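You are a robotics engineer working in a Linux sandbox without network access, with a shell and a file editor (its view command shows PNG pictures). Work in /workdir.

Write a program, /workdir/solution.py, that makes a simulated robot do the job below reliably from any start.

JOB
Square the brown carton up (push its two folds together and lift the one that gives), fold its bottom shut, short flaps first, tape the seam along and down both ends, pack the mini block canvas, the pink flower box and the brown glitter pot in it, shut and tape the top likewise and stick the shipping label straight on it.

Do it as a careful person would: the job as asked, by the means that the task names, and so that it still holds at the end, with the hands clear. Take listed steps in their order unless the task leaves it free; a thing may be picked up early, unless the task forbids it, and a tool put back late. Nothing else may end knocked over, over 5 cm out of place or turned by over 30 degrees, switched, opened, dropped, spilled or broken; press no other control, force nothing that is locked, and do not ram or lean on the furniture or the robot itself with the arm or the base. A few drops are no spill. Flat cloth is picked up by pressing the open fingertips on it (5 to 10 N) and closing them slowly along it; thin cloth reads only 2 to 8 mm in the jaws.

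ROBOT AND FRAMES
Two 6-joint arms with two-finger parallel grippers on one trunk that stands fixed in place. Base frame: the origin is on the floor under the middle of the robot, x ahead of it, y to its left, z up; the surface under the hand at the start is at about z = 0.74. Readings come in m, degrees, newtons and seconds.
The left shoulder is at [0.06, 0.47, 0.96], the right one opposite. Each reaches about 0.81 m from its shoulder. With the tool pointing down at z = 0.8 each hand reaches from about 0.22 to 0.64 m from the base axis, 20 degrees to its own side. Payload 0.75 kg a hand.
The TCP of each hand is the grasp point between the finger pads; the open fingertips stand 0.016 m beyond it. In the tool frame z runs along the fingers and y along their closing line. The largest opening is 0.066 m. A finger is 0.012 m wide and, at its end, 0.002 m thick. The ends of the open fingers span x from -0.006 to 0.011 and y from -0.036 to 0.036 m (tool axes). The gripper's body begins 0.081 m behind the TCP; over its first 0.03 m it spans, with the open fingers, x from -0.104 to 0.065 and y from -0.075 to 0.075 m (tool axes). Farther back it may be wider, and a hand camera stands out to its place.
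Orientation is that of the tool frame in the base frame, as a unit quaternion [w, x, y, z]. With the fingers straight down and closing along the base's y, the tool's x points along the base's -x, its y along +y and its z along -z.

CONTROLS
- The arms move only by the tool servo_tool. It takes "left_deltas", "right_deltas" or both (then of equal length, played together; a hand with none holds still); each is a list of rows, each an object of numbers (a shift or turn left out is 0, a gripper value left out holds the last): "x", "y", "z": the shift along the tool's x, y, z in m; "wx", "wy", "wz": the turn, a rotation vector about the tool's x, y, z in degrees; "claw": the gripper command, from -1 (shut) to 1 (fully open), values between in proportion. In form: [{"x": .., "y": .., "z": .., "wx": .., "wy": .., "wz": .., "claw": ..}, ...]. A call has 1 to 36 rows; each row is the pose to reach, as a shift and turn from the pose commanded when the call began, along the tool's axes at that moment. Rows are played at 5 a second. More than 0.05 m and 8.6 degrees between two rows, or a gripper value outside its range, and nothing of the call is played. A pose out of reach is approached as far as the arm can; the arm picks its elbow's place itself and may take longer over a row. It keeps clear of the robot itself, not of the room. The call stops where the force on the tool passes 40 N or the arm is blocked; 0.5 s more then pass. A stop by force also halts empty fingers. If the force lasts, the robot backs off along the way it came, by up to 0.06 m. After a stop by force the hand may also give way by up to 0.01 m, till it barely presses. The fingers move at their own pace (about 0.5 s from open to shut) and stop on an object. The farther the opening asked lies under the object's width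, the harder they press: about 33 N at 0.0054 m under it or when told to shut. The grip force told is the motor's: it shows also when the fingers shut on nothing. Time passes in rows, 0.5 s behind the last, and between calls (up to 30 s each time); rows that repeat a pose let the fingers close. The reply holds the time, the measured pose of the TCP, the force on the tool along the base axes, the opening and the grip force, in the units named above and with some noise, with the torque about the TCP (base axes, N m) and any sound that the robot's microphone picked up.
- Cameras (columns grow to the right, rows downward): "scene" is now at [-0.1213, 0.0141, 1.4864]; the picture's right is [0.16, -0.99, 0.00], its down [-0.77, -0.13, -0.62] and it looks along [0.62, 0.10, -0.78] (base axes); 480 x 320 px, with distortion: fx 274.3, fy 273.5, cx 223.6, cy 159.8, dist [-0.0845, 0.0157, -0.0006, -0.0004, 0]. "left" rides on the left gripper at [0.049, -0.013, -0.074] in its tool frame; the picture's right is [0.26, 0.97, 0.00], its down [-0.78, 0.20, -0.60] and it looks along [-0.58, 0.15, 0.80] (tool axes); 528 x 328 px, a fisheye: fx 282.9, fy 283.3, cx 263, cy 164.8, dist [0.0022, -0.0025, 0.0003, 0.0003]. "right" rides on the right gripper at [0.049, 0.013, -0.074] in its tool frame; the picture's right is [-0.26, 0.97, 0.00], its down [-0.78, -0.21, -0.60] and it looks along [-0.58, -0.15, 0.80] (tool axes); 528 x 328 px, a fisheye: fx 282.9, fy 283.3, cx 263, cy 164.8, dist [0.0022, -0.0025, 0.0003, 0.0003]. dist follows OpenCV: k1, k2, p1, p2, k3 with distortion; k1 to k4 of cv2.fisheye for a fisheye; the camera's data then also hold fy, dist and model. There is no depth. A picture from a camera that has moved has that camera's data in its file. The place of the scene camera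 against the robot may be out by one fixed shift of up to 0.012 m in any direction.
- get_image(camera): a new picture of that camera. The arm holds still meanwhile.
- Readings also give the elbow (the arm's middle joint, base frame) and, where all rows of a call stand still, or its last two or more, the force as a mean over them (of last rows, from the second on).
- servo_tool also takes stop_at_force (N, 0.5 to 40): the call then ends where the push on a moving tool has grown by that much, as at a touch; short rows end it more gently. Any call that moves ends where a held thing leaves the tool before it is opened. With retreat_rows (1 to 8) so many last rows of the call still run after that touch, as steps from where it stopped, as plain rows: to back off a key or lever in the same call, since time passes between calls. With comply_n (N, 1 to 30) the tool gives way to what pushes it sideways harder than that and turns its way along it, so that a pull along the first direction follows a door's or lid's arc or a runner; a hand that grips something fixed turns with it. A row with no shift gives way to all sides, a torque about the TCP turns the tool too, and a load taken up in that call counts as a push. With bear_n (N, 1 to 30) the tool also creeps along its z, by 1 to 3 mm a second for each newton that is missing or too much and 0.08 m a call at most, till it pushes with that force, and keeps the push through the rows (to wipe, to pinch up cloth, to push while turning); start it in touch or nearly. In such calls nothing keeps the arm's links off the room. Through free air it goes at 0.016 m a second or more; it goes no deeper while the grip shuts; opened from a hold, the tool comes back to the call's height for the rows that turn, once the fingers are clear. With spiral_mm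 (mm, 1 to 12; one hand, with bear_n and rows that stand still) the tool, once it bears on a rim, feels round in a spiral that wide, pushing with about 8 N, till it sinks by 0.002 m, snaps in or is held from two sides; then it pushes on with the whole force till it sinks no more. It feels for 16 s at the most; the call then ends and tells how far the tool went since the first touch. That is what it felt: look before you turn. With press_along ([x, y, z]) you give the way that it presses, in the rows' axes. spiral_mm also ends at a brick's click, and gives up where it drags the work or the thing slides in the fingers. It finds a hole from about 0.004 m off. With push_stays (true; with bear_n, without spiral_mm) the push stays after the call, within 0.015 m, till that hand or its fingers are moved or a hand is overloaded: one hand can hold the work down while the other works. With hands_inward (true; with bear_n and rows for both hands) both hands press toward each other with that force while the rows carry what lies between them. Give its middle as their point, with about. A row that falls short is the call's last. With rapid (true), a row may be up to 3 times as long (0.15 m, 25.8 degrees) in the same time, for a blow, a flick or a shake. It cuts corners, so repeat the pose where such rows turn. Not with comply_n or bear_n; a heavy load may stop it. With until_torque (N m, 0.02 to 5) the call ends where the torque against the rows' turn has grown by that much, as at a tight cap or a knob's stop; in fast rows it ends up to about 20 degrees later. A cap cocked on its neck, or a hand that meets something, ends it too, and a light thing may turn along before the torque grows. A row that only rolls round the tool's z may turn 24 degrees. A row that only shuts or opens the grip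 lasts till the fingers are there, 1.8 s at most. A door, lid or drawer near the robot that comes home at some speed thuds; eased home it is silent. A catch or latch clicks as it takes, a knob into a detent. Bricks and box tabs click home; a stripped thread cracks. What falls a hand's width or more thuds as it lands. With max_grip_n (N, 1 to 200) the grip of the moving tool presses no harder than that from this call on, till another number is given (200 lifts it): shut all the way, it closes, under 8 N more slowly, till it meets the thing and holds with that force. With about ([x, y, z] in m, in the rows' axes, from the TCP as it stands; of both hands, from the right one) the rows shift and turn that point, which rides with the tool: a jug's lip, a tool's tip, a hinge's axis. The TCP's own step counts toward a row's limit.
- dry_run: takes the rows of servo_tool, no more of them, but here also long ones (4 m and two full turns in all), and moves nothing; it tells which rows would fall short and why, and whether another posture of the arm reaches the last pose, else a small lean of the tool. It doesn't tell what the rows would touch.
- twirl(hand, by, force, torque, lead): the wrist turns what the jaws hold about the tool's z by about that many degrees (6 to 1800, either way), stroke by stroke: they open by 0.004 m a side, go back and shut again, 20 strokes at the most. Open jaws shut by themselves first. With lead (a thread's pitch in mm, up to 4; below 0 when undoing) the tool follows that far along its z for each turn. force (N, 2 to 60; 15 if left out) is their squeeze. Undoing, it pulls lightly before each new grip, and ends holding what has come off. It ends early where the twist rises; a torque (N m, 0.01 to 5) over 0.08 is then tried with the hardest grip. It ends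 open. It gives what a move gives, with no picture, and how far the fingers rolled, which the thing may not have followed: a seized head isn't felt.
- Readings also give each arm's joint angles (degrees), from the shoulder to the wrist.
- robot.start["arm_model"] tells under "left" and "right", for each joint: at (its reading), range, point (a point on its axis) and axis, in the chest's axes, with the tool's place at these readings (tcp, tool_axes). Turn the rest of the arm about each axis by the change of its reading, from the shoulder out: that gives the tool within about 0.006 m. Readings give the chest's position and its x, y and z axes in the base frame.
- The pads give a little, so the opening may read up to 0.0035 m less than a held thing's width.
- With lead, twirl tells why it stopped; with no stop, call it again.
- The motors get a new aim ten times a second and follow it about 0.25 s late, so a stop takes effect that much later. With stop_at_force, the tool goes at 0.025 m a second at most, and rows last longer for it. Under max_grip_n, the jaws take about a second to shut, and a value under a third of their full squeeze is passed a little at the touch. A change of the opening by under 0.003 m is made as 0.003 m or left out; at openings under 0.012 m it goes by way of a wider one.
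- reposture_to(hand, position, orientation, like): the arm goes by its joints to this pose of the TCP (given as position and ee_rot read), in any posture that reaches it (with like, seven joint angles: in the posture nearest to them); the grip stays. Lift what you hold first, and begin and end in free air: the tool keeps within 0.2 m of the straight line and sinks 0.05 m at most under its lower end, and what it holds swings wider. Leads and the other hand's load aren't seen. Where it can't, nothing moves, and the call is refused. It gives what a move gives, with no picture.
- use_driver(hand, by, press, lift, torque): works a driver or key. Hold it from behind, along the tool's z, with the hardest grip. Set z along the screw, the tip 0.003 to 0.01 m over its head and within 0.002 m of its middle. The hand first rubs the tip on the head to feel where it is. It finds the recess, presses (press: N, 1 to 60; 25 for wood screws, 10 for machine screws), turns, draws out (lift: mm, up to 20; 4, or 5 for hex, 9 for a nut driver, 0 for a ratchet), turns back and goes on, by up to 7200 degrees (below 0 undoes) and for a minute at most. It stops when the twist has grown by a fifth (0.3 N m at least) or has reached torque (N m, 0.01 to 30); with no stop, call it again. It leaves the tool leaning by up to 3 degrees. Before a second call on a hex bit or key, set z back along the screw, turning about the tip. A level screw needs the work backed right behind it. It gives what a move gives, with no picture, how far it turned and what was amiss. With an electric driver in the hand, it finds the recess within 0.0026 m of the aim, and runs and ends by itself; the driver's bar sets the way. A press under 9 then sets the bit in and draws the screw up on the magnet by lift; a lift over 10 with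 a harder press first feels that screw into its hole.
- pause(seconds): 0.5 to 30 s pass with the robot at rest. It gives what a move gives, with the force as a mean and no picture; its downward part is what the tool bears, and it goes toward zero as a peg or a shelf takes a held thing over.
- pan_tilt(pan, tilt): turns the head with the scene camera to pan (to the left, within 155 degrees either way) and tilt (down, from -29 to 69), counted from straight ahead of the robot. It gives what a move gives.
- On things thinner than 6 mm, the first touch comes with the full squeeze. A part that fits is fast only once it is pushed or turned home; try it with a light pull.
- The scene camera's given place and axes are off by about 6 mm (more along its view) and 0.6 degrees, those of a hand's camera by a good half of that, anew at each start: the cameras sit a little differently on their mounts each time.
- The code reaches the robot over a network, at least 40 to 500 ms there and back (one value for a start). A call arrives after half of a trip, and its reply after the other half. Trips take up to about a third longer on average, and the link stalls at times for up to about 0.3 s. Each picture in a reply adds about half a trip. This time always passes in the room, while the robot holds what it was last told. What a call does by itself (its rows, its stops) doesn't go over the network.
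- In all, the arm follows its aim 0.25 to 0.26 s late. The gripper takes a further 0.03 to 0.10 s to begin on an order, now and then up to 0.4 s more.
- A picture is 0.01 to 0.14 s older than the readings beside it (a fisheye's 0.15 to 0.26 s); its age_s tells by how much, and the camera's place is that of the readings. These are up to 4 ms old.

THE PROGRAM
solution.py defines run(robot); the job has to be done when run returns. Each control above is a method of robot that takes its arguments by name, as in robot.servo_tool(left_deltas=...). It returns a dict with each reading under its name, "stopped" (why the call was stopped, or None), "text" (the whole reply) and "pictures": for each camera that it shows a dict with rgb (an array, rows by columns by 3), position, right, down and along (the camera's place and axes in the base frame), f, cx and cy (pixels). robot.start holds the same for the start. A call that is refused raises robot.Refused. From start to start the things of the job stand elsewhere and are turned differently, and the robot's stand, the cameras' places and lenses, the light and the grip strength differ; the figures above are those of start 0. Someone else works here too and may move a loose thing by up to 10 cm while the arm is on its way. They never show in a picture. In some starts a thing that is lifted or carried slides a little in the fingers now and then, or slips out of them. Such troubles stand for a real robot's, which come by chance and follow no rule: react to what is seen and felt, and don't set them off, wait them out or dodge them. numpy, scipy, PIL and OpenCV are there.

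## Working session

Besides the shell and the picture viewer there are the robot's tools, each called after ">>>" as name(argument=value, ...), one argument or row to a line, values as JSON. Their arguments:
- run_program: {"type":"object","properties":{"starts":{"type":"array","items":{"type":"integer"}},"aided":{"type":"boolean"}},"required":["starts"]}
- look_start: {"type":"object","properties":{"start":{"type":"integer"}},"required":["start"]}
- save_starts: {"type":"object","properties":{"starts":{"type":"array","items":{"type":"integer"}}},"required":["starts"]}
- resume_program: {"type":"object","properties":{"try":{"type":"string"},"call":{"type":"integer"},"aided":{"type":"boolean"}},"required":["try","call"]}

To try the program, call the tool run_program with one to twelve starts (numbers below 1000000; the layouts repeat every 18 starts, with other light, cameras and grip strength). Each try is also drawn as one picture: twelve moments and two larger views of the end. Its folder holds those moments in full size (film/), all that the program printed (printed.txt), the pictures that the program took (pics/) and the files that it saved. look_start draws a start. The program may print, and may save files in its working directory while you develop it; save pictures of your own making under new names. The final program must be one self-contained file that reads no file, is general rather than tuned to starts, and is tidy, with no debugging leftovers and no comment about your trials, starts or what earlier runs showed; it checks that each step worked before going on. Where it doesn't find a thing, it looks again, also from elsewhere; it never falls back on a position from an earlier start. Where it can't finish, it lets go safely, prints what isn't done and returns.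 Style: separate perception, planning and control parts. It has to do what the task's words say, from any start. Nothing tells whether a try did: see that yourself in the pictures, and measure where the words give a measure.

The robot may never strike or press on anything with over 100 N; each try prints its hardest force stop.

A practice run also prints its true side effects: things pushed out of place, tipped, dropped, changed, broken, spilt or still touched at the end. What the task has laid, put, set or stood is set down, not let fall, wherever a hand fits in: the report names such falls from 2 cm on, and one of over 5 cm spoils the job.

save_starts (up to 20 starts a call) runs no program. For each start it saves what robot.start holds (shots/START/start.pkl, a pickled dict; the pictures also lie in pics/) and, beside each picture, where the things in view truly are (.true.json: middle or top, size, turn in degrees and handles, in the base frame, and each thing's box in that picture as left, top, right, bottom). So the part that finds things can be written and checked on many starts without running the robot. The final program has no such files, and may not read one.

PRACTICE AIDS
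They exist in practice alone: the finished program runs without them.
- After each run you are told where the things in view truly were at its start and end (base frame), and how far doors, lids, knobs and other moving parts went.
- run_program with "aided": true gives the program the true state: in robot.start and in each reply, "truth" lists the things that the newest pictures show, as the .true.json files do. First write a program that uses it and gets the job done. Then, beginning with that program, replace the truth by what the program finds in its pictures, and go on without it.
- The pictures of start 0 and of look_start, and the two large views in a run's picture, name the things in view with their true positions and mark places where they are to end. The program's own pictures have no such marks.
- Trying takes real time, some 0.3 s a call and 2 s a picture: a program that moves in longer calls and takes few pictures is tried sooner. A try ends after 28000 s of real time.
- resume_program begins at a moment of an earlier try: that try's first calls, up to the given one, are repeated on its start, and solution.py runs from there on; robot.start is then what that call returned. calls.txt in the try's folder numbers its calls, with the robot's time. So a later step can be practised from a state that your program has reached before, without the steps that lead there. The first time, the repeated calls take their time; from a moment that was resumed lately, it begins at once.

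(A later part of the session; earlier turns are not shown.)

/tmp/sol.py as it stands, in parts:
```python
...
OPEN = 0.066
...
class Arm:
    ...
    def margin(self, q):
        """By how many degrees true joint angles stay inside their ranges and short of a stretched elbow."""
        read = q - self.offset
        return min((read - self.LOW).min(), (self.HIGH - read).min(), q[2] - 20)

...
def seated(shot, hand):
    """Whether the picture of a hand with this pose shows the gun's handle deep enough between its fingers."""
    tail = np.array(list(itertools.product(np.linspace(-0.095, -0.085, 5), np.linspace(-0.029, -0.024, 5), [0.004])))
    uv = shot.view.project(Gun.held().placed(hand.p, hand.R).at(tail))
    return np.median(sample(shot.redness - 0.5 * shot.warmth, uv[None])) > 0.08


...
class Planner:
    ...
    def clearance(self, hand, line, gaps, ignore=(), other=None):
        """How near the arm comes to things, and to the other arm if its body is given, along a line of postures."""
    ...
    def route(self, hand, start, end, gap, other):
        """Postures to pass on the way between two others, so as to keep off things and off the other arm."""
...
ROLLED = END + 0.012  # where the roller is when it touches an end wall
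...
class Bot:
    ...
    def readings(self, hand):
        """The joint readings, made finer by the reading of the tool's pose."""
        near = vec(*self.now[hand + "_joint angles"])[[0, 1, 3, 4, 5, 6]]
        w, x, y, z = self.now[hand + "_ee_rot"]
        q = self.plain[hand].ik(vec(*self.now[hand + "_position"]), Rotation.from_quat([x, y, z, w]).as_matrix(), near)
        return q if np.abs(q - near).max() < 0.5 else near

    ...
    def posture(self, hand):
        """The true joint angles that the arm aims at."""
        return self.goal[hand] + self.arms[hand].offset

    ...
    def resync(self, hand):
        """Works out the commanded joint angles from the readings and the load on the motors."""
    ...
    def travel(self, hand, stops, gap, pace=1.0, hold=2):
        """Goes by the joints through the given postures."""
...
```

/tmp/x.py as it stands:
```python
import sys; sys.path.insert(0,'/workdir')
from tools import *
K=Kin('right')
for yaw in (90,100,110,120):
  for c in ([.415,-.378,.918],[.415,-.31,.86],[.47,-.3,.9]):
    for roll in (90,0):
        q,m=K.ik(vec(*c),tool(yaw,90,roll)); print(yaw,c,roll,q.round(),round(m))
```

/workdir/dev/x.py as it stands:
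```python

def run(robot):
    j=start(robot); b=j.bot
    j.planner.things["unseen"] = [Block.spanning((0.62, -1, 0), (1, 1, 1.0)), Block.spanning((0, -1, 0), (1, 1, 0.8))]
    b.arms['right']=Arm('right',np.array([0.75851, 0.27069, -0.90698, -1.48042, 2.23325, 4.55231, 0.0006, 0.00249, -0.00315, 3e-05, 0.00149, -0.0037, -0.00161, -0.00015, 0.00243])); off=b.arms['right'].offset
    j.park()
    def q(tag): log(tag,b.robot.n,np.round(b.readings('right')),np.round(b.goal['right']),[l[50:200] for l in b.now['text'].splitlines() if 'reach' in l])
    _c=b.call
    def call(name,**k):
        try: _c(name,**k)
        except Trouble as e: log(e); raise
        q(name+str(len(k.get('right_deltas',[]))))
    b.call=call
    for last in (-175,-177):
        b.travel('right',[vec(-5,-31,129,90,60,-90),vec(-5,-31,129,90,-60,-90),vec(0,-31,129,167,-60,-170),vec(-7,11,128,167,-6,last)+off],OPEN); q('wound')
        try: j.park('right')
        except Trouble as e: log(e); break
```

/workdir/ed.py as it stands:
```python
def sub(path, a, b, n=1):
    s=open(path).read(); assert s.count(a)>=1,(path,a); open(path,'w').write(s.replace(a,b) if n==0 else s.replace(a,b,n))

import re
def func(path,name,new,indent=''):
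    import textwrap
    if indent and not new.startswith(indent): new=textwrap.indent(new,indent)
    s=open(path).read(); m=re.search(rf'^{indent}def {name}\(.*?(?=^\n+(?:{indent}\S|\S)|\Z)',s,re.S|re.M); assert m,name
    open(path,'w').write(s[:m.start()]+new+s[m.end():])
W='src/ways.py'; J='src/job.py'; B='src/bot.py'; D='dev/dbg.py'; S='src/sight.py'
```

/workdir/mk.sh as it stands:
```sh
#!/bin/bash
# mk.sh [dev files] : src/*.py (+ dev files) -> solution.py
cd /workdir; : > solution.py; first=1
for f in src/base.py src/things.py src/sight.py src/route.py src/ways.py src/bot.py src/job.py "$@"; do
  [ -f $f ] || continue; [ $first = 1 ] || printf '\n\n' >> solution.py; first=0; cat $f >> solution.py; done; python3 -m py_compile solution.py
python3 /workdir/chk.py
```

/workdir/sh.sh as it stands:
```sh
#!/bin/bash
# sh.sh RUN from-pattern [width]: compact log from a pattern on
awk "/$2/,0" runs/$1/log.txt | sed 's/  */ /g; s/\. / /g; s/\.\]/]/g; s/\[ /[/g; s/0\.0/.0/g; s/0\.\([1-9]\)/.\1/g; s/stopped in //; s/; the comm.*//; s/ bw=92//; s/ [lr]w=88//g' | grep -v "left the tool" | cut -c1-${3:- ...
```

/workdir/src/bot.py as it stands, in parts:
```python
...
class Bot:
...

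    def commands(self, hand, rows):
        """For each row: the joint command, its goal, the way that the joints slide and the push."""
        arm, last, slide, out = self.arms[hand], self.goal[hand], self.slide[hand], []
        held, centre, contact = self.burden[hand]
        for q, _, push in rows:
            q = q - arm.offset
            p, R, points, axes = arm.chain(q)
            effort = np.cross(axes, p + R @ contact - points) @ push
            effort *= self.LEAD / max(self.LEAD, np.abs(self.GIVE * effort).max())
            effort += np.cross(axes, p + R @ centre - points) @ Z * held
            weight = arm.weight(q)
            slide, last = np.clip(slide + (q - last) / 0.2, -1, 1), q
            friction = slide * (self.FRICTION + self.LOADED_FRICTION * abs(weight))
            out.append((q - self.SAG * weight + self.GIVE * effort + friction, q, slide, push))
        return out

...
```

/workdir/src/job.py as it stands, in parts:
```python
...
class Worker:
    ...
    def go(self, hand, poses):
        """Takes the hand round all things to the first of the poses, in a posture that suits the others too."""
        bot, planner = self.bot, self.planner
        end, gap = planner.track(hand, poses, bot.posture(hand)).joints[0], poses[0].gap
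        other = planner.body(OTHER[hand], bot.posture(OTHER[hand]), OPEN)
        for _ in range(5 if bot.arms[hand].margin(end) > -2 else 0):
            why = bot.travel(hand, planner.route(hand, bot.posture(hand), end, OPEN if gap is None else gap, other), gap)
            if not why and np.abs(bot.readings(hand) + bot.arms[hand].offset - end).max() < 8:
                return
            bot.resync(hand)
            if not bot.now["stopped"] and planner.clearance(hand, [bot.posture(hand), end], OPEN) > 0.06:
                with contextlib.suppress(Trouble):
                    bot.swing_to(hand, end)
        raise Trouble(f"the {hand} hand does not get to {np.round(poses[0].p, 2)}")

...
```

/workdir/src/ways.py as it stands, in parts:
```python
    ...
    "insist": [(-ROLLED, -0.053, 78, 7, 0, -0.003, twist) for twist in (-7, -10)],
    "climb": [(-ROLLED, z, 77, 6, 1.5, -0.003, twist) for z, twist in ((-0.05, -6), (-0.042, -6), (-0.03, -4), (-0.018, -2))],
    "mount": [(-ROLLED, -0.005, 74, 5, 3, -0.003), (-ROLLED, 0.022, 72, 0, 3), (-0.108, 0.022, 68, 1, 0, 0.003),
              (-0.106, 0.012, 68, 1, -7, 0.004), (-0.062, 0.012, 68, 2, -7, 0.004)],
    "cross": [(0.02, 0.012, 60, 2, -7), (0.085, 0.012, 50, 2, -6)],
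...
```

```bash
cd /workdir && python3 - <<'E'
from ed import *
sub(J,'''        for _ in range(5 if bot.arms[hand].margin(end) > -2 else 0):
            why = bot.travel(hand, planner.route(hand, bot.posture(hand), end, OPEN if gap is None else gap, other), gap)
            if not why and np.abs(bot.readings(hand) + bot.arms[hand].offset - end).max() < 8:
                return
            bot.resync(hand)
            if not bot.now["stopped"] and planner.clearance(hand, [bot.posture(hand), end], OPEN) > 0.06:
''','''        bot.mind_wrist(hand)
        for again in range(6 if bot.arms[hand].margin(end) > -2 else 0):
            why = bot.travel(hand, planner.route(hand, bot.posture(hand), end, OPEN if gap is None else gap, other), gap)
            if not why and np.abs(bot.readings(hand) + bot.arms[hand].offset - end).max() < 8:
                return
            bot.resync(hand)
            if again % 2 and not bot.now["stopped"] and planner.clearance(hand, [bot.posture(hand), end], OPEN) > 0.06:
''')
sub(B,'''    def commands(self, hand, rows):''','''    def mind_wrist(self, hand):
        """With its wrist straight the arm may have rolled its forearm otherwise than planned; the way goes on from there."""
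        if abs(self.readings(hand)[3] - self.goal[hand][3]) > 15:
            self.goal[hand] = self.readings(hand)

    def commands(self, hand, rows):''')
E
grep -c reposture runs/1[12][0-9]*/calls.txt | grep -v ":0" | sed 's/runs.//; s/.calls.txt//' | tr '\n' ' '
./sh.sh 123_start45 "== pack_canvas" 125 | sed -n 1,75p | grep -n "" | sed -n '30,75p'
```

```text
110_start13:1 110_start17:1 110_start8:2 111_start17:1 111_start29:1 111_start8:2 112_start27:1 115_start44:1 123_start144:15 30: see n=424 er pot* [.327 .026] -270 s.72 err[-1 -2 0] 0
31: see n=431 er pot [.427 .045] -270 s.77 err[-0 0 0] 0
32: choose -2.25 [np.float64(285.0), 12] 0s
33:TROUBLE n=431 t=797 the hands have no room or no reach for it
34: see n=432 carton [.385 -.183] 98 s.86 err[-1 1 2] 0 tilt0 rBf=90
35: recovered n=432
36: see n=433 carton [.385 -.183] 97 s.86 err[-1 1 2] 0 tilt0 rBf=90
37: inside {'teal': 43, 'pink': 57, 'orange': 12}
38: see n=437 er pot [.427 .045] -270 s.77 err[-0 -0 0] 0
39: see n=438 carton [.385 -.183] 98 s.86 err[-1 1 2] 0 tilt0 bBf=90 rBf=90
40: see n=439 er pot [.427 .045] -270 s.77 err[-0 0 0] 0
41: see n=441 er pot* [.429 .045] -270 s.86 err[2 0 0] 0
42: see n=451 er pot [.336 .012] -240 s.78 err[1 -0 0] 0
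43: choose .25 [np.float64(255.0), 12] 0s
44: see n=453 er pot* [.334 .011] -240 s.70 err[-1 -1 0] 0
45: see n=459 carton [.383 -.184] 97 s.66 err[-3 0 2] 0 tilt0 lBf=90 rBf=90
46: see n=466 carton [.384 -.183] 97 s.80 err[-2 1 2] 0 tilt0 lBf=90 rBf=90
47: inside {'teal': 42, 'pink': 28, 'orange': 41}
48:== fold_short_flaps2 t=866 n=469
49: see n=470 carton [.384 -.183] 98 s.88 err[-1 1 2] 0 tilt0 bBf=90 rBf=90
50: see n=471 carton [.384 -.183] 98 s.88 err[-1 1 2] 0 tilt0 bBf=90 rBf=90
51: see n=474 carton [.384 -.184] 97 s.78 err[-2 -0 2] -0 tilt0 bBf=90 lBf=90 rBf=90
52: see n=480 carton [.387 -.18 ] 95 s.79 err[-1 1 2] -1 tilt0 bBf=90 fBf=90 ltf=58 rBf=90
53: see n=481 carton [.386 -.181] 95 s.78 err[-1 1 2] -0 tilt0 bBf=90 fBf=90 ltf=58 rBf=90
54: see n=484 carton [.387 -.184] 95 s.81 err[-1 -2 2] -1 tilt0 bBf=90 fBf=90 lBf=90 ltf=58 rBf=90
55: see n=490 carton [.387 -.185] 94 s.85 err[-1 -0 2] 0 tilt0 bBf=90 fBf=90 lBf=90 ltf=58 rBf=90 rtf=53
56: see n=492 carton [.387 -.184] 94 s.88 err[-1 1 2] -0 tilt0 bBf=90 fBf=90 ltf=58 rBf=90 rtf=53
57: see n=494 carton [.387 -.184] 94 s.84 err[-1 1 2] -0 tilt0 bBf=90 fBf=90 lBf=90 ltf=58 rBf=90 rtf=53
58: see n=504 carton [.388 -.187] 93 s.84 err[-1 -0 2] 0 tilt0 bBf=90 fBf=90 lBf=90 ltf=58 rBf=90 rtf=99
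59: see n=506 carton [.387 -.186] 93 s.78 err[-2 0 2] 1 tilt0 bBf=90 fBf=90 lBf=90 ltf=58 rBf=90 rtf=99
60: see n=514 carton [.383 -.18 ] 91 s.90 err[-1 -0 2] -0 tilt0 bBf=90 rBf=90 rtf=98
61:== fold_long_flaps2 t=951 n=515
62: see n=516 carton [.383 -.18 ] 91 s.90 err[-1 -1 2] 0 tilt0 bBf=90 rBf=90 rtf=98
63: see n=517 carton [.383 -.18 ] 91 s.90 err[-1 -1 2] -0 tilt0 bBf=90 rBf=90 rtf=98
64: hug top suit1.0 1.0 [.382 -.192] 113 [6, 10] 2s
65: see n=518 carton [.383 -.18 ] 91 s.90 err[-1 -0 2] 0 tilt0 bBf=90 rBf=90 rtf=98
66: see n=521 carton [.383 -.182] 91 s.87 err[-1 -2 2] 0 tilt0 bBf=90 lBf=90 ltf=94 rBf=90 rtf=98
67: recognised n=533 top [.383 -.19 ] 111 a90 err[-2 1 2] -0 tilt0 bBf=90 ltf=94 rBf=90 rtf=98
68: see n=534 carton [.383 -.19 ] 111 s.87 err[-2 1 2] -1 tilt0 bBf=90 ltf=94 rBf=90 rtf=98
69: see n=537 carton [.385 -.189] 112 s.68 err[-0 1 2] 1 tilt0 bBf=90 fBf=90 lBf=90 ltf=94 rtf=98
70: see n=547 carton [.386 -.19 ] 112 s.88 err[-2 1 2] -1 tilt0 bBf=90 btf=52 ftf=48 ltf=94 rBf=90 rtf=98
71: sure .73 bBf=90 btf=52 ftf=48 ltf=94 rBf=90 rtf=98
72:== tape2 t=1024 n=548
73: see n=549 carton [.386 -.19 ] 112 s.88 err[-2 1 2] -1 tilt0 bBf=90 btf=52 ftf=48 ltf=94 rBf=90 rtf=98
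74: see n=550 carton [.386 -.19 ] 112 s.88 err[-2 1 2] -1 tilt0 bBf=90 btf=52 ftf=48 ltf=94 rBf=90 rtf=98
75: see n=552 carton [.385 -.19 ] 112 s.78 err[-3 -0 2] -1 tilt0 bBf=90 btf=52 fBf=90 ftf=48 lBf=90 ltf=94 rtf=98
```

```bash
cd /workdir && ./sh.sh 123_start24 "== tape2" 105 | grep -v " see " | sed -n 1,62p
```

```text
== tape2 t=1008 n=486
 gun slip [-4 -0 1] 0 true lean 1 [-7 -5 -2]
 roll [-.085 .035 70 ] -> [-85 -2 33] [-2 -5 -4] 
 gun slip [0 -0 1] 0 true lean -1 [-0 1 1]
 roll steer -> [n-3 d-2] []
 TP box [385 -206 797] yaw111.9 up[-0 -0] roller [-77 -4 32] tilt72 |d|95 btf=90 ftf=90 ltf=96 rtf=97 
 roll [-.15 -.053 77 0 0 -.003 -6 ] -> [-148 0 -52] [-1 1 1] 
 roll [-.126 -.053 77 0 0 -.003 -6 ] -> [-130 -1 -51] [-5 -4 -2] 
 roll [-.126 -.053 77 6 0 -.003 -6 ] -> [-119 0 -52] [-3 -8 -3] rip
 roll [-.126 -.05 77 6 1.5 -.003 -6 ] -> [-115 -0 -50] [4 -5 -10] 
 roll [-.123 -.042 77 6 1.5 -.003 -6 ] -> [-114 2 -41] [4 -7 -10] rip
 roll [-.122 -.03 77 6 1.5 -.003 -4 ] -> [-113 2 -30] [4 -3 -10] 
 roll [-.121 -.018 77 6 1.5 -.003 -2 ] -> [-112 3 -15] [6 -2 -7] 
 TP box [385 -206 797] yaw111.9 up[-0 -0] roller [-120 14 -13] tilt74 |d|96 btf=90 ftf=90 ltf=96 rtf=97 
 roll [-.062 .012 68 2 -7 .004] -> [-57 5 10] [-2 -5 2] snap, rip
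 TP box [385 -206 797] yaw111.9 up[-0 -0] roller [-54 11 12] tilt69 |d|94 btf=90 ftf=90 ltf=96 rtf=97 
 roll steer -> [n9 d3] []
 TP box [385 -206 797] yaw111.9 up[-0 -0] roller [-55 13 12] tilt69 |d|95 btf=90 ftf=90 ltf=96 rtf=97 
 roll [.02 .012 60 2 -7 ] -> [28 -3 10] [0 -7 2] rip, rip, rip
 roll steer -> [n-1 d2] []
 TP box [385 -206 797] yaw112.1 up[0 -0] roller [30 3 10] tilt62 |d|96 btf=90 ftf=90 ltf=96 
 roll [.085 .012 50 2 -6 ] -> [93 -3 8] [-1 -10 2] rip, rip
 gun slip [0 1 1] 2 true lean 1 [2 2 -3]
 roll steer -> [n0 d-0] []
 TP box [385 -206 797] yaw112.0 up[0 -0] roller [96 4 9] tilt52 |d|95 btf=90 ftf=90 ltf=96 
 roll [.138 .01 40 1 ] -> [143 -2 9] [-1 -16 -5] g0p0 rip
 choose .76 [22] 0s
 roll [.126 -.018 22 -5 0 .004] -> [126 -1 -18] [-4 -9 -2] g0p0 rip
 TP box [385 -206 797] yaw112.1 up[0 -0] roller [130 1 -22] tilt25 |d|96 btf=90 ftf=90 ltf=96 
 roll [.126 -.018 22 -5 0 .004] -> [125 -1 -18] [-3 -9 -1] g0p0 
 roll [.126 -.021 22 -5 0 .004] -> [126 -2 -20] [-4 -11 -2] g0p0 
 roll [.126 -.029 22 -5 0 .004] -> [125 -2 -26] [-2 6 -0] g0p0 rip
 roll [.126 -.037 22 -5 0 .004] -> [125 -2 -32] [-3 5 1] g0p0 
 roll [.126 -.045 22 -5 0 .004] -> [126 -2 -40] [-3 6 -1] g0p0 
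 roll [.126 -.052 22 -5 0 .004] -> [126 -2 -48] [-3 5 1] g0p0 rip
 TP box [385 -207 797] yaw112.0 up[0 -0] roller [131 2 -52] tilt24 |d|95 btf=90 ftf=90 ltf=96 
 roll steer -> [n-4 d-8] []
 TP box [385 -207 797] yaw112.0 up[0 -0] roller [131 2 -52] tilt24 |d|95 btf=90 ftf=90 ltf=96 
 roll [.14 -.048 26 0 0 .003] -> [135 10 -50] [0 4 -11] g0p0 
 roll [.126 -.018 22 -5 0 .004] -> [126 7 -17] [-4 -10 -0] g0p0 rip
 TP box [385 -207 797] yaw111.9 up[0 -0] roller [131 9 -19] tilt24 |d|95 btf=90 ftf=90 ltf=96 
 roll [.126 -.018 22 -5 0 .004] -> [126 6 -16] [-3 -10 -0] g0p0 
 roll [.126 -.021 22 -5 0 .004] -> [125 6 -18] [-3 -5 -1] g0p0 
 roll [.126 -.029 22 -5 0 .004] -> [125 6 -25] [-3 6 0] g0p0 rip
 roll [.126 -.037 22 -5 0 .004] -> [125 6 -35] [-3 -1 -0] g0p0 
 roll [.126 -.045 22 -5 0 .004] -> [125 6 -41] [-3 8 0] g0p0 
 roll [.126 -.052 22 -5 0 .004] -> [125 6 -47] [-3 6 0] g0p0 rip
 TP box [385 -207 797] yaw112.0 up[0 -0] roller [131 8 -50] tilt24 |d|95 btf=90 ftf=90 ltf=96 
 roll [.126 -.052 36 -7 0 .005] -> [125 4 -48] [-1 25 -9] g0p0 
 roll [.126 -.05 44 -7 0 .005] -> [124 5 -47] [-2 23 -7] g0p0 
 roll [.126 -.048 50 -7 0 .005] -> [125 5 -46] [-2 25 -8] g0p0 snap
 TP box [385 -207 797] yaw112.1 up[0 -0] roller [131 6 -47] tilt51 |d|96 btf=90 ftf=90 ltf=96 
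 roll [-.12 .06 65 ] -> [-120 1 59] [6 9 -2] 
 gun slip [-2 1 0] 0 true lean 1 [-4 -6 -1]
 tape [2 12 64 63 63 61 61 61 60 62 60]
 choose 1.0 [.14, .06] 0s
 tape [76 73 51 47 43 40 38 38 33 29 30 27]
 choose 1.0 [.14, .06] 0s
 tape [29 26 13 61 58 56 52 49 45 42 33 33]
TROUBLE n=583 t=1186 the tape is not all on
 recovered n=584
 gun slip [-6 0 -0] 0 true lean 0 [-9 -7 -1]
```

```bash
cd /workdir && for r in runs/115* runs/123*; do ./sh.sh $(basename $r) "== tape" 120 | awk -v r=$(basename $r) '/roll \[.* -.018 77 6 1.5/{f=1;next} f==1&&/TP/{match($0,/roller \[[^]]*\]/); s=s" "substr($0,RSTART+7,RLENGTH-7); f=2; next} f==2&&/roll \[-.062/{if($0~/snap/)s=s"SNAP"; f=3; next} f==3&&/TP/{match($0,/roller \[[^]]*\]/); split(substr($0,RSTART+8,RLENGTH-9),a," "); s=s">"a[2]; f=0} END{print r,s}'; done
```

```text
115_start24 
115_start25  [-121 11 -17]>7 [-122 6 -18]>7
115_start28  [-122 9 -14]>10 [-123 7 -14]>8
115_start31  [-120 6 -18]>6 [-120 6 -16]>11
115_start32  [-120 5 -14]>8 [-122 1 -13]>4
115_start33 
115_start34  [-122 7 -12]>5 [-120 11 -11]>14 [-121 10 -11]>7
115_start44  [-122 10 -15]>5 [-120 11 -14]>19 [-120 10 -18]>16
115_start45 
123_start109  [-121 5 -13]>7 [-120 1 -12]>1
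123_start113  [-122 3 -19]>3 [-119 6 -19]>9
123_start144  [-121 6 -17]>7 [-121 11 -18]>20 [-121 3 -16]>5
123_start177  [-122 9 -14]>6 [-122 4 -15]>5
123_start24  [-122 6 -12]>5 [-120 14 -13]SNAP>11 [-122 6 -13]>7
123_start45  [-121 9 -18]>7 [-120 4 -18]>7
```

```bash
cd /workdir && python3 - <<'E'
from ed import *
sub(W,'''    "climb": [(-ROLLED, z, 77, 6, 1.5, -0.003, twist) for z, twist in ((-0.05, -6), (-0.042, -6), (-0.03, -4), (-0.018, -2))],
    "mount": [(-ROLLED, -0.005, 74, 5, 3, -0.003), (-ROLLED, 0.022, 72, 0, 3), (-0.108, 0.022, 68, 1, 0, 0.003),
              (-0.106, 0.012, 68, 1, -7, 0.004), (-0.062, 0.012, 68, 2, -7, 0.004)],''','''    "climb": [(-ROLLED, z, 77, 6, 1.5, n, twist)
              for z, n, twist in ((-0.05, -0.004, -6), (-0.042, -0.005, -6), (-0.03, -0.007, -4), (-0.018, -0.008, -2))],
    "mount": [(-ROLLED, -0.005, 74, 5, 3, -0.008), (-ROLLED, 0.022, 72, 0, 3, -0.005), (-0.108, 0.022, 68, 1, 0, -0.002),
              (-0.106, 0.012, 68, 1, -7, -0.001), (-0.062, 0.012, 68, 2, -7, -0.001)],''')
E
time python3 t_room.py $(seq 0 17) | cut -c1-200
```

```text
0  vas>38,32 D39,-19,86 sq1.0 7s
1  pot>42,20 vas>46,28 sq0.6 13s
2  D43,-11,86 sq1.0 3s
3  pot>42,24 D41,-17,95(0.5) sq0.1 12s
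4  vas>34,20 pot>42,28 D43,-23,95(-39.9) sq1.0 8s
5  vas>46,24 pot>34,28 D39,-17,86(0.3) sq1.0 11s
6  sq0.9 0s
7  D39,-17,86(-3.8) sq0.7 16s
8  vas>46,24 pot>34,28 D39,-15,86 sq1.0 12s
9  D39,-17,86 sq1.0 4s
10  vas>46,32 D39,-17,95 sq1.0 9s
11  pot>38,24 sq0.1 13s
12  pot>34,20 vas>46,24 D43,-23,86(-67.3) sq0.9 14s
13  box>34,20 pot>38,28 sq0.1 13s
14  pot>34,20 D39,-17,86(-6.2) sq1.0 9s
15  vas>42,20 D41,-19,95 sq1.0 9s
16  vas>46,24 pot>34,32 D39,-21,86(-4.3) sq1.0 9s
17  D41,-17,86 sq1.0 2s
real	2m46.395s
user	2m45.644s
sys	0m0.101s
```

```bash
cd /workdir && cp dev/x_all.py dev/x.py && cat dev/x.py && ./mk.sh dev/dbg.py dev/x.py && df -h /workdir | tail -1 && du -sh runs
```

```text
TRIES=3
def run(robot):
    j=start(robot); j.do(*ALL)
/dev/vda        252G   14G   69G  17% /
11G	runs
```

```bash
cd /workdir && sed -i 's/TRIES=3/TRIES=4/' dev/x.py dev/x_all.py && ./mk.sh dev/dbg.py dev/x.py && tail -3 solution.py
```

```text
TRIES=4
def run(robot):
    j=start(robot); j.do(*ALL)
```

>>> run_program(
  starts=[46,47,48,49,50,51,52,53,54,55,56,57],
  aided=true,
)

```text
start 46: the program ran to its end; ended at 323 s after 165 calls; force stops 0; side effects: none; picture: runs/126_start46/film.png
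truly, at the start (base frame, m): brown carton middle [0.435, -0.09, 0.742], turned -90.0 degrees; mini block canvas middle [0.344, 0.134, 0.757], turned -97.0 degrees; brown carton inside top [0.385, -0.09, 0.823], turned -90.0 degrees; pink flower box middle [0.387, 0.254, 0.757], turned 86.0 degrees; brown glitter pot middle [0.45, 0.155, 0.76], turned 126.0 degrees; shipping label middle [0.545, 0.175, 0.815], turned -90.0 degrees; brown carton left bottom flap middle [0.343, -0.06, 0.748], turned to 0.0 degrees (shut 90.0, open 0.0); brown carton front bottom flap middle [0.339, -0.09, 0.742], turned to 0.0 degrees (shut 90.0, open 0.0); label feeder middle [0.571, 0.175, 0.777], turned -90.0 degrees; brown carton left wall middle [0.435, -0.06, 0.748], turned to 2.0 degrees (shut 90.0, open 0.0); brown carton back bottom flap middle [0.339, -0.25, 0.751], turned to 0.0 degrees (shut 90.0, open 0.0); brown carton back wall middle [0.435, -0.25, 0.751], turned to 178.0 degrees (shut 90.0, open 0.0); brown carton left top flap middle [0.527, -0.06, 0.748], turned to 0.0 degrees (shut 90.0, open 0.0); brown carton front top flap middle [0.531, -0.09, 0.742], turned to 0.0 degrees (shut 90.0, open 0.0); brown carton back top flap middle [0.531, -0.25, 0.751], turned to 0.0 degrees (shut 90.0, open 0.0)
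truly, at the end (base frame, m): brown carton middle [0.375, -0.206, 0.876], turned -31.0 degrees; mini block canvas middle [0.459, 0.322, 0.757], turned 71.0 degrees; pink flower box middle [0.387, 0.254, 0.757], turned 86.0 degrees; brown glitter pot middle [0.45, 0.155, 0.76], turned 126.0 degrees; shipping label middle [0.545, 0.175, 0.815], turned -90.0 degrees; red tape gun middle [0.464, -0.511, 0.769], turned 10.0 degrees; brown carton front bottom flap middle [0.374, -0.208, 0.973], turned to -3.6 degrees (shut 90.0, open 0.0); brown carton right bottom flap middle [0.538, -0.219, 0.969], turned to 3.6 degrees (shut 90.0, open 0.0); label feeder middle [0.571, 0.175, 0.777], turned -90.0 degrees; brown carton right wall middle [0.539, -0.221, 0.876], turned to 63.0 degrees (shut 90.0, open 0.0); brown carton front top flap middle [0.375, -0.206, 0.78], turned to 0.1 degrees (shut 90.0, open 0.0); brown carton left bottom flap middle [0.354, -0.111, 0.968], turned to 12.2 degrees (shut 90.0, open 0.0); brown carton left wall middle [0.35, -0.103, 0.876], turned to 63.0 degrees (shut 90.0, open 0.0); brown carton right top flap middle [0.539, -0.222, 0.784], turned to -0.0 degrees (shut 90.0, open 0.0); brown carton back bottom flap middle [0.514, -0.119, 0.973], turned to -0.6 degrees (shut 90.0, open 0.0); brown carton back wall middle [0.513, -0.119, 0.876], turned to 117.0 degrees (shut 90.0, open 0.0)
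truly, parts that move: brown carton left bottom flap turns from 90 (shut) to 0 (open) degrees: 0 at the start, 0 to 43.4 on the way, 12.2 at the end; brown carton front bottom flap turns from 90 (shut) to 0 (open) degrees: 0 at the start, -10.2 to 0.7 on the way, -3.6 at the end; brown carton left wall turns from 90 (shut) to 0 (open) degrees: 2 at the start, 2 to 135 on the way, 63 at the end; brown carton back bottom flap turns from 90 (shut) to 0 (open) degrees: 0 at the start, -4.1 to 0 on the way, -0.6 at the end; brown carton back wall turns from 90 (shut) to 0 (open) degrees: 178 at the start, 45 to 178 on the way, 117 at the end; brown carton left top flap turns from 90 (shut) to 0 (open) degrees: 0 at the start, 0 to 0 on the way, 0 at the end; brown carton front top flap turns from 90 (shut) to 0 (open) degrees: 0 at the start, -0.4 to 0.8 on the way, 0.1 at the end; brown carton back top flap turns from 90 (shut) to 0 (open) degrees: 0 at the start, 0 to 1.2 on the way, 0.6 at the end
trouble: the right short flap does not give
trouble: the left hand does not get to [ 0.63 -0.25  0.92]
trouble: the left hand does not get to [ 0.63 -0.25  0.92]
trouble: the left hand does not get to [ 0.63 -0.25  0.92]
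GAVE UP fold_short_flaps

start 47: the program ran to its end; ended at 1306 s after 671 calls; force stops 1, the hardest at 40 N; side effects: none; picture: runs/126_start47/film.png
truly, at the start (base frame, m): brown carton middle [0.385, -0.14, 0.742], turned -90.0 degrees; mini block canvas middle [0.359, 0.153, 0.757], turned -93.0 degrees; brown carton inside top [0.335, -0.14, 0.823], turned -90.0 degrees; pink flower box middle [0.273, 0.181, 0.757], turned 6.0 degrees; brown glitter pot middle [0.399, 0.065, 0.76], turned -119.0 degrees; shipping label middle [0.495, 0.125, 0.815], turned -90.0 degrees; label feeder middle [0.521, 0.125, 0.777], turned -90.0 degrees; brown carton back wall middle [0.385, -0.3, 0.751], turned to 178.0 degrees (shut 90.0, open 0.0); brown carton back bottom flap middle [0.289, -0.3, 0.751], turned to 0.0 degrees (shut 90.0, open 0.0); brown carton left wall middle [0.385, -0.11, 0.748], turned to 2.0 degrees (shut 90.0, open 0.0); brown carton back top flap middle [0.481, -0.3, 0.751], turned to 0.0 degrees (shut 90.0, open 0.0); brown carton front bottom flap middle [0.289, -0.14, 0.742], turned to 0.0 degrees (shut 90.0, open 0.0); brown carton left bottom flap middle [0.293, -0.11, 0.748], turned to 0.0 degrees (shut 90.0, open 0.0); brown carton front top flap middle [0.481, -0.14, 0.742], turned to 0.0 degrees (shut 90.0, open 0.0); brown carton left top flap middle [0.477, -0.11, 0.748], turned to 0.0 degrees (shut 90.0, open 0.0); carton leaflet middle [0.709, -0.22, 0.873], turned -90.0 degrees
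truly, at the end (base frame, m): brown carton middle [0.458, -0.18, 0.797], turned -68.0 degrees; shipping label middle [0.351, -0.217, 0.855], turned -157.0 degrees; red tape gun middle [0.432, -0.568, 0.769], turned 12.0 degrees; brown carton right top flap middle [0.408, -0.28, 0.846], turned to 94.9 degrees (shut 90.0, open 0.0); brown carton right wall middle [0.425, -0.318, 0.797], turned to 87.6 degrees (shut 90.0, open 0.0); brown carton back top flap middle [0.347, -0.232, 0.853], turned to 90.3 degrees (shut 90.0, open 0.0); brown carton back wall middle [0.309, -0.247, 0.797], turned to 92.4 degrees (shut 90.0, open 0.0); label feeder middle [0.521, 0.125, 0.777], turned -90.0 degrees; brown carton front top flap middle [0.421, -0.195, 0.853], turned to 90.4 degrees (shut 90.0, open 0.0); brown carton left top flap middle [0.359, -0.147, 0.846], turned to 93.8 degrees (shut 90.0, open 0.0)
truly, parts that move: brown carton back wall turns from 90 (shut) to 0 (open) degrees: 178 at the start, 45 to 178 on the way, 92.4 at the end; brown carton back bottom flap turns from 90 (shut) to 0 (open) degrees: 0 at the start, -0.6 to 90.5 on the way, 90.1 at the end; brown carton left wall turns from 90 (shut) to 0 (open) degrees: 2 at the start, 2 to 135 on the way, 87.6 at the end; brown carton back top flap turns from 90 (shut) to 0 (open) degrees: 0 at the start, -1.8 to 90.4 on the way, 90.3 at the end; brown carton front bottom flap turns from 90 (shut) to 0 (open) degrees: 0 at the start, -0.3 to 90.5 on the way, 90.1 at the end; brown carton left bottom flap turns from 90 (shut) to 0 (open) degrees: 0 at the start, 0 to 162.1 on the way, 89.8 at the end; brown carton front top flap turns from 90 (shut) to 0 (open) degrees: 0 at the start, 0 to 90.4 on the way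, 90.4 at the end; brown carton left top flap turns from 90 (shut) to 0 (open) degrees: 0 at the start, 0 to 164.1 on the way, 93.8 at the end
trouble: the left hand does not reach [0.34 0.02 0.81]

start 48: the program ran to its end; ended at 1390 s after 773 calls; force stops 0; side effects: none; picture: runs/126_start48/film.png
truly, at the start (base frame, m): mini block canvas middle [0.37, -0.049, 0.757], turned 175.0 degrees; brown carton inside top [0.493, -0.187, 0.823], turned -101.0 degrees; pink flower box middle [0.458, 0.131, 0.757], turned -13.0 degrees; brown glitter pot middle [0.517, -0.002, 0.76], turned -61.0 degrees; shipping label middle [0.627, 0.058, 0.815], turned -76.0 degrees; brown carton back bottom flap middle [0.416, -0.334, 0.751], turned to 0.0 degrees (shut 90.0, open 0.0); brown carton front bottom flap middle [0.447, -0.178, 0.742], turned to 0.0 degrees (shut 90.0, open 0.0); brown carton left bottom flap middle [0.457, -0.149, 0.748], turned to 0.0 degrees (shut 90.0, open 0.0); brown carton back wall middle [0.51, -0.353, 0.751], turned to 178.0 degrees (shut 90.0, open 0.0); brown carton left wall middle [0.547, -0.167, 0.748], turned to 2.0 degrees (shut 90.0, open 0.0); brown carton back top flap middle [0.605, -0.372, 0.751], turned to 0.0 degrees (shut 90.0, open 0.0); brown carton front top flap middle [0.636, -0.215, 0.742], turned to 0.0 degrees (shut 90.0, open 0.0); brown carton left top flap middle [0.638, -0.185, 0.748], turned to 0.0 degrees (shut 90.0, open 0.0); label feeder middle [0.653, 0.064, 0.777], turned -76.0 degrees; red tape gun middle [0.524, -0.553, 0.769], turned 24.0 degrees
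truly, at the end (base frame, m): brown carton middle [0.46, -0.176, 0.797], turned -69.0 degrees; shipping label middle [0.356, -0.211, 0.855], turned -161.0 degrees; brown carton right top flap middle [0.409, -0.275, 0.847], turned to 93.0 degrees (shut 90.0, open 0.0); brown carton right wall middle [0.425, -0.313, 0.797], turned to 87.6 degrees (shut 90.0, open 0.0); brown carton back top flap middle [0.348, -0.226, 0.853], turned to 90.3 degrees (shut 90.0, open 0.0); brown carton back wall middle [0.31, -0.241, 0.797], turned to 92.4 degrees (shut 90.0, open 0.0); red tape gun middle [0.528, -0.551, 0.769], turned 22.0 degrees; brown carton front top flap middle [0.422, -0.191, 0.853], turned to 90.3 degrees (shut 90.0, open 0.0); brown carton left top flap middle [0.361, -0.141, 0.847], turned to 93.3 degrees (shut 90.0, open 0.0); brown carton left wall middle [0.345, -0.104, 0.797], turned to 87.6 degrees (shut 90.0, open 0.0)
truly, parts that move: brown carton back bottom flap turns from 90 (shut) to 0 (open) degrees: 0 at the start, -1.5 to 90.4 on the way, 90 at the end; brown carton front bottom flap turns from 90 (shut) to 0 (open) degrees: 0 at the start, -1.4 to 90.5 on the way, 90 at the end; brown carton left bottom flap turns from 90 (shut) to 0 (open) degrees: 0 at the start, 0 to 167.2 on the way, 89.7 at the end; brown carton back wall turns from 90 (shut) to 0 (open) degrees: 178 at the start, 45 to 178 on the way, 92.4 at the end; brown carton left wall turns from 90 (shut) to 0 (open) degrees: 2 at the start, 2 to 135 on the way, 87.6 at the end; brown carton back top flap turns from 90 (shut) to 0 (open) degrees: 0 at the start, -1.9 to 90.4 on the way, 90.3 at the end; brown carton front top flap turns from 90 (shut) to 0 (open) degrees: 0 at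 the start, -3.3 to 90.4 on the way, 90.3 at the end; brown carton left top flap turns from 90 (shut) to 0 (open) degrees: 0 at the start, 0 to 161.7 on the way, 93.3 at the end
trouble: the tape is not all on

start 49: the program ran to its end; ended at 1492 s after 737 calls; force stops 0; side effects: none; picture: runs/126_start49/film.png
truly, at the start (base frame, m): brown carton middle [0.385, -0.14, 0.742], turned -90.0 degrees; mini block canvas middle [0.3, 0.05, 0.757], turned -87.0 degrees; brown carton inside top [0.335, -0.14, 0.823], turned -90.0 degrees; pink flower box middle [0.394, 0.137, 0.757], turned 79.0 degrees; brown glitter pot middle [0.405, 0.025, 0.76], turned -90.0 degrees; shipping label middle [0.495, 0.125, 0.815], turned -90.0 degrees; brown carton left wall middle [0.385, -0.11, 0.748], turned to 2.0 degrees (shut 90.0, open 0.0); brown carton back wall middle [0.385, -0.3, 0.751], turned to 178.0 degrees (shut 90.0, open 0.0); brown carton front bottom flap middle [0.289, -0.14, 0.742], turned to 0.0 degrees (shut 90.0, open 0.0); brown carton left bottom flap middle [0.293, -0.11, 0.748], turned to 0.0 degrees (shut 90.0, open 0.0); brown carton back bottom flap middle [0.289, -0.3, 0.751], turned to 0.0 degrees (shut 90.0, open 0.0); brown carton left top flap middle [0.477, -0.11, 0.748], turned to 0.0 degrees (shut 90.0, open 0.0); brown carton front top flap middle [0.481, -0.14, 0.742], turned to 0.0 degrees (shut 90.0, open 0.0); brown carton back top flap middle [0.481, -0.3, 0.751], turned to 0.0 degrees (shut 90.0, open 0.0); carton leaflet middle [0.709, -0.22, 0.873], turned -90.0 degrees; label feeder middle [0.521, 0.125, 0.777], turned -90.0 degrees
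truly, at the end (base frame, m): brown carton middle [0.464, -0.176, 0.797], turned -69.0 degrees; shipping label middle [0.358, -0.219, 0.855], turned -158.0 degrees; red tape gun middle [0.42, -0.562, 0.769], turned 8.0 degrees; brown carton right top flap middle [0.414, -0.276, 0.845], turned to 95.6 degrees (shut 90.0, open 0.0); brown carton right wall middle [0.43, -0.313, 0.797], turned to 87.6 degrees (shut 90.0, open 0.0); brown carton back top flap middle [0.352, -0.227, 0.853], turned to 90.3 degrees (shut 90.0, open 0.0); brown carton back wall middle [0.314, -0.242, 0.797], turned to 92.4 degrees (shut 90.0, open 0.0); label feeder middle [0.521, 0.125, 0.777], turned -90.0 degrees; brown carton front top flap middle [0.426, -0.191, 0.853], turned to 90.4 degrees (shut 90.0, open 0.0); brown carton left top flap middle [0.364, -0.142, 0.845], turned to 96.4 degrees (shut 90.0, open 0.0)
truly, parts that move: brown carton left wall turns from 90 (shut) to 0 (open) degrees: 2 at the start, 2 to 135 on the way, 87.6 at the end; brown carton back wall turns from 90 (shut) to 0 (open) degrees: 178 at the start, 45 to 178 on the way, 92.4 at the end; brown carton front bottom flap turns from 90 (shut) to 0 (open) degrees: 0 at the start, -0.2 to 90.5 on the way, 90 at the end; brown carton left bottom flap turns from 90 (shut) to 0 (open) degrees: 0 at the start, 0 to 165.5 on the way, 89.7 at the end; brown carton back bottom flap turns from 90 (shut) to 0 (open) degrees: 0 at the start, -1.5 to 90.5 on the way, 90 at the end; brown carton left top flap turns from 90 (shut) to 0 (open) degrees: 0 at the start, 0 to 164.3 on the way, 96.4 at the end; brown carton front top flap turns from 90 (shut) to 0 (open) degrees: 0 at the start, -1.7 to 90.4 on the way,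 90.4 at the end; brown carton back top flap turns from 90 (shut) to 0 (open) degrees: 0 at the start, -1.8 to 90.5 on the way, 90.3 at the end
trouble: the right fold does not give
trouble: the hands have no room or no reach for it

start 50: the program ran to its end; ended at 1580 s after 802 calls; force stops 0; side effects: none; picture: runs/126_start50/film.png
truly, at the start (base frame, m): mini block canvas middle [0.342, 0.115, 0.757], turned -80.0 degrees; brown carton inside top [0.395, -0.087, 0.823], turned -109.0 degrees; pink flower box middle [0.476, 0.23, 0.757], turned 53.0 degrees; brown glitter pot middle [0.447, 0.129, 0.76], turned 141.0 degrees; shipping label middle [0.599, 0.182, 0.815], turned -107.0 degrees; brown carton left bottom flap middle [0.364, -0.045, 0.748], turned to 0.0 degrees (shut 90.0, open 0.0); brown carton back bottom flap middle [0.298, -0.223, 0.751], turned to 0.0 degrees (shut 90.0, open 0.0); brown carton front bottom flap middle [0.35, -0.072, 0.742], turned to 0.0 degrees (shut 90.0, open 0.0); brown carton back wall middle [0.389, -0.254, 0.751], turned to 178.0 degrees (shut 90.0, open 0.0); brown carton left wall middle [0.451, -0.075, 0.748], turned to 2.0 degrees (shut 90.0, open 0.0); brown carton back top flap middle [0.481, -0.286, 0.751], turned to 0.0 degrees (shut 90.0, open 0.0); label feeder middle [0.623, 0.175, 0.777], turned -107.0 degrees; brown carton left top flap middle [0.539, -0.105, 0.748], turned to 0.0 degrees (shut 90.0, open 0.0); brown carton front top flap middle [0.533, -0.134, 0.742], turned to 0.0 degrees (shut 90.0, open 0.0)
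truly, at the end (base frame, m): brown carton middle [0.461, -0.17, 0.797], turned -68.0 degrees; shipping label middle [0.353, -0.215, 0.855], turned -158.0 degrees; brown carton right top flap middle [0.411, -0.27, 0.845], turned to 96.2 degrees (shut 90.0, open 0.0); red tape gun middle [0.475, -0.489, 0.769], turned 12.0 degrees; brown carton right wall middle [0.427, -0.307, 0.797], turned to 87.7 degrees (shut 90.0, open 0.0); brown carton back top flap middle [0.349, -0.221, 0.853], turned to 90.4 degrees (shut 90.0, open 0.0); brown carton back wall middle [0.311, -0.236, 0.797], turned to 92.3 degrees (shut 90.0, open 0.0); brown carton front top flap middle [0.423, -0.185, 0.853], turned to 90.4 degrees (shut 90.0, open 0.0); brown carton left top flap middle [0.361, -0.136, 0.846], turned to 94.8 degrees (shut 90.0, open 0.0); label feeder middle [0.623, 0.175, 0.777], turned -107.0 degrees
truly, parts that move: brown carton left bottom flap turns from 90 (shut) to 0 (open) degrees: 0 at the start, 0 to 164.7 on the way, 89.7 at the end; brown carton back bottom flap turns from 90 (shut) to 0 (open) degrees: 0 at the start, 0 to 90.5 on the way, 90 at the end; brown carton front bottom flap turns from 90 (shut) to 0 (open) degrees: 0 at the start, 0 to 90.5 on the way, 90 at the end; brown carton back wall turns from 90 (shut) to 0 (open) degrees: 178 at the start, 45 to 178 on the way, 92.3 at the end; brown carton left wall turns from 90 (shut) to 0 (open) degrees: 2 at the start, 2 to 135 on the way, 87.7 at the end; brown carton back top flap turns from 90 (shut) to 0 (open) degrees: 0 at the start, -1.8 to 90.5 on the way, 90.4 at the end; brown carton left top flap turns from 90 (shut) to 0 (open) degrees: 0 at the start, 0 to 164.8 on the way, 94.8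 at the end; brown carton front top flap turns from 90 (shut) to 0 (open) degrees: 0 at the start, -0.7 to 90.4 on the way, 90.4 at the end
trouble: the tape gun has slipped in the hand
trouble: the tape gun has slipped in the hand

start 51: the program ran to its end; ended at 570 s after 269 calls; force stops 0; side effects: none; picture: runs/126_start51/film.png
truly, at the start (base frame, m): brown carton middle [0.425, -0.116, 0.742], turned -74.0 degrees; mini block canvas middle [0.351, 0.064, 0.757], turned -97.0 degrees; brown carton inside top [0.377, -0.129, 0.823], turned -74.0 degrees; pink flower box middle [0.327, 0.185, 0.757], turned -151.0 degrees; brown glitter pot middle [0.449, 0.071, 0.76], turned 72.0 degrees; shipping label middle [0.533, 0.184, 0.815], turned -79.0 degrees; brown carton left bottom flap middle [0.328, -0.112, 0.748], turned to 0.0 degrees (shut 90.0, open 0.0); brown carton front bottom flap middle [0.332, -0.142, 0.742], turned to 0.0 degrees (shut 90.0, open 0.0); label feeder middle [0.558, 0.189, 0.777], turned -79.0 degrees; brown carton left wall middle [0.417, -0.087, 0.748], turned to 2.0 degrees (shut 90.0, open 0.0); brown carton back bottom flap middle [0.375, -0.296, 0.751], turned to 0.0 degrees (shut 90.0, open 0.0); brown carton back wall middle [0.468, -0.27, 0.751], turned to 178.0 degrees (shut 90.0, open 0.0); brown carton left top flap middle [0.506, -0.062, 0.748], turned to 0.0 degrees (shut 90.0, open 0.0); brown carton front top flap middle [0.518, -0.09, 0.742], turned to 0.0 degrees (shut 90.0, open 0.0); brown carton back top flap middle [0.561, -0.243, 0.751], turned to 0.0 degrees (shut 90.0, open 0.0); carton leaflet middle [0.735, -0.188, 0.873], turned -87.0 degrees
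truly, at the end (base frame, m): brown carton middle [0.349, -0.197, 0.876], turned -75.0 degrees; mini block canvas middle [0.386, 0.28, 0.757], turned -150.0 degrees; brown carton inside top [0.428, -0.176, 0.926], turned -75.0 degrees; pink flower box middle [0.327, 0.185, 0.757], turned -151.0 degrees; brown glitter pot middle [0.449, 0.071, 0.76], turned 72.0 degrees; shipping label middle [0.533, 0.184, 0.815], turned -79.0 degrees; brown carton right wall middle [0.457, -0.287, 0.876], turned to 87.6 degrees (shut 90.0, open 0.0); brown carton right bottom flap middle [0.448, -0.248, 0.924], turned to 95.7 degrees (shut 90.0, open 0.0); red tape gun middle [0.455, -0.516, 0.769], turned 10.0 degrees; brown carton front bottom flap middle [0.38, -0.189, 0.956], turned to 53.4 degrees (shut 90.0, open 0.0); brown carton right top flap middle [0.457, -0.287, 0.784], turned to 0.0 degrees (shut 90.0, open 0.0); label feeder middle [0.558, 0.189, 0.777], turned -79.0 degrees; brown carton back bottom flap middle [0.478, -0.169, 0.958], turned to 49.8 degrees (shut 90.0, open 0.0); brown carton front top flap middle [0.348, -0.198, 0.78], turned to -1.2 degrees (shut 90.0, open 0.0); brown carton left wall middle [0.4, -0.071, 0.876], turned to 87.6 degrees (shut 90.0, open 0.0); brown carton left bottom flap middle [0.408, -0.111, 0.922], turned to 98.1 degrees (shut 90.0, open 0.0)
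truly, parts that move: brown carton left bottom flap turns from 90 (shut) to 0 (open) degrees: 0 at the start, 0 to 172 on the way, 98.1 at the end; brown carton front bottom flap turns from 90 (shut) to 0 (open) degrees: 0 at the start, -0.2 to 90.6 on the way, 53.4 at the end; brown carton left wall turns from 90 (shut) to 0 (open) degrees: 2 at the start, 2 to 135 on the way, 87.6 at the end; brown carton back bottom flap turns from 90 (shut) to 0 (open) degrees: 0 at the start, -1.3 to 89 on the way, 49.8 at the end; brown carton back wall turns from 90 (shut) to 0 (open) degrees: 178 at the start, 45 to 178 on the way, 92.4 at the end; brown carton left top flap turns from 90 (shut) to 0 (open) degrees: 0 at the start, 0 to 0 on the way, -0 at the end; brown carton front top flap turns from 90 (shut) to 0 (open) degrees: 0 at the start, -5.6 to 1 on the way, -1.2 at the end; brown carton back top flap turns from 90 (shut) to 0 (open) degrees: 0 at the start, 0 to 6.9 on the way, 1.8 at the end
trouble: the long flaps are not folded in
trouble: the long flaps are not folded in
trouble: the long flaps are not folded in
trouble: the long flaps are not folded in
GAVE UP fold_long_flaps

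start 52: the program ran to its end; ended at 1299 s after 689 calls; force stops 0; side effects: none; picture: runs/126_start52/film.png
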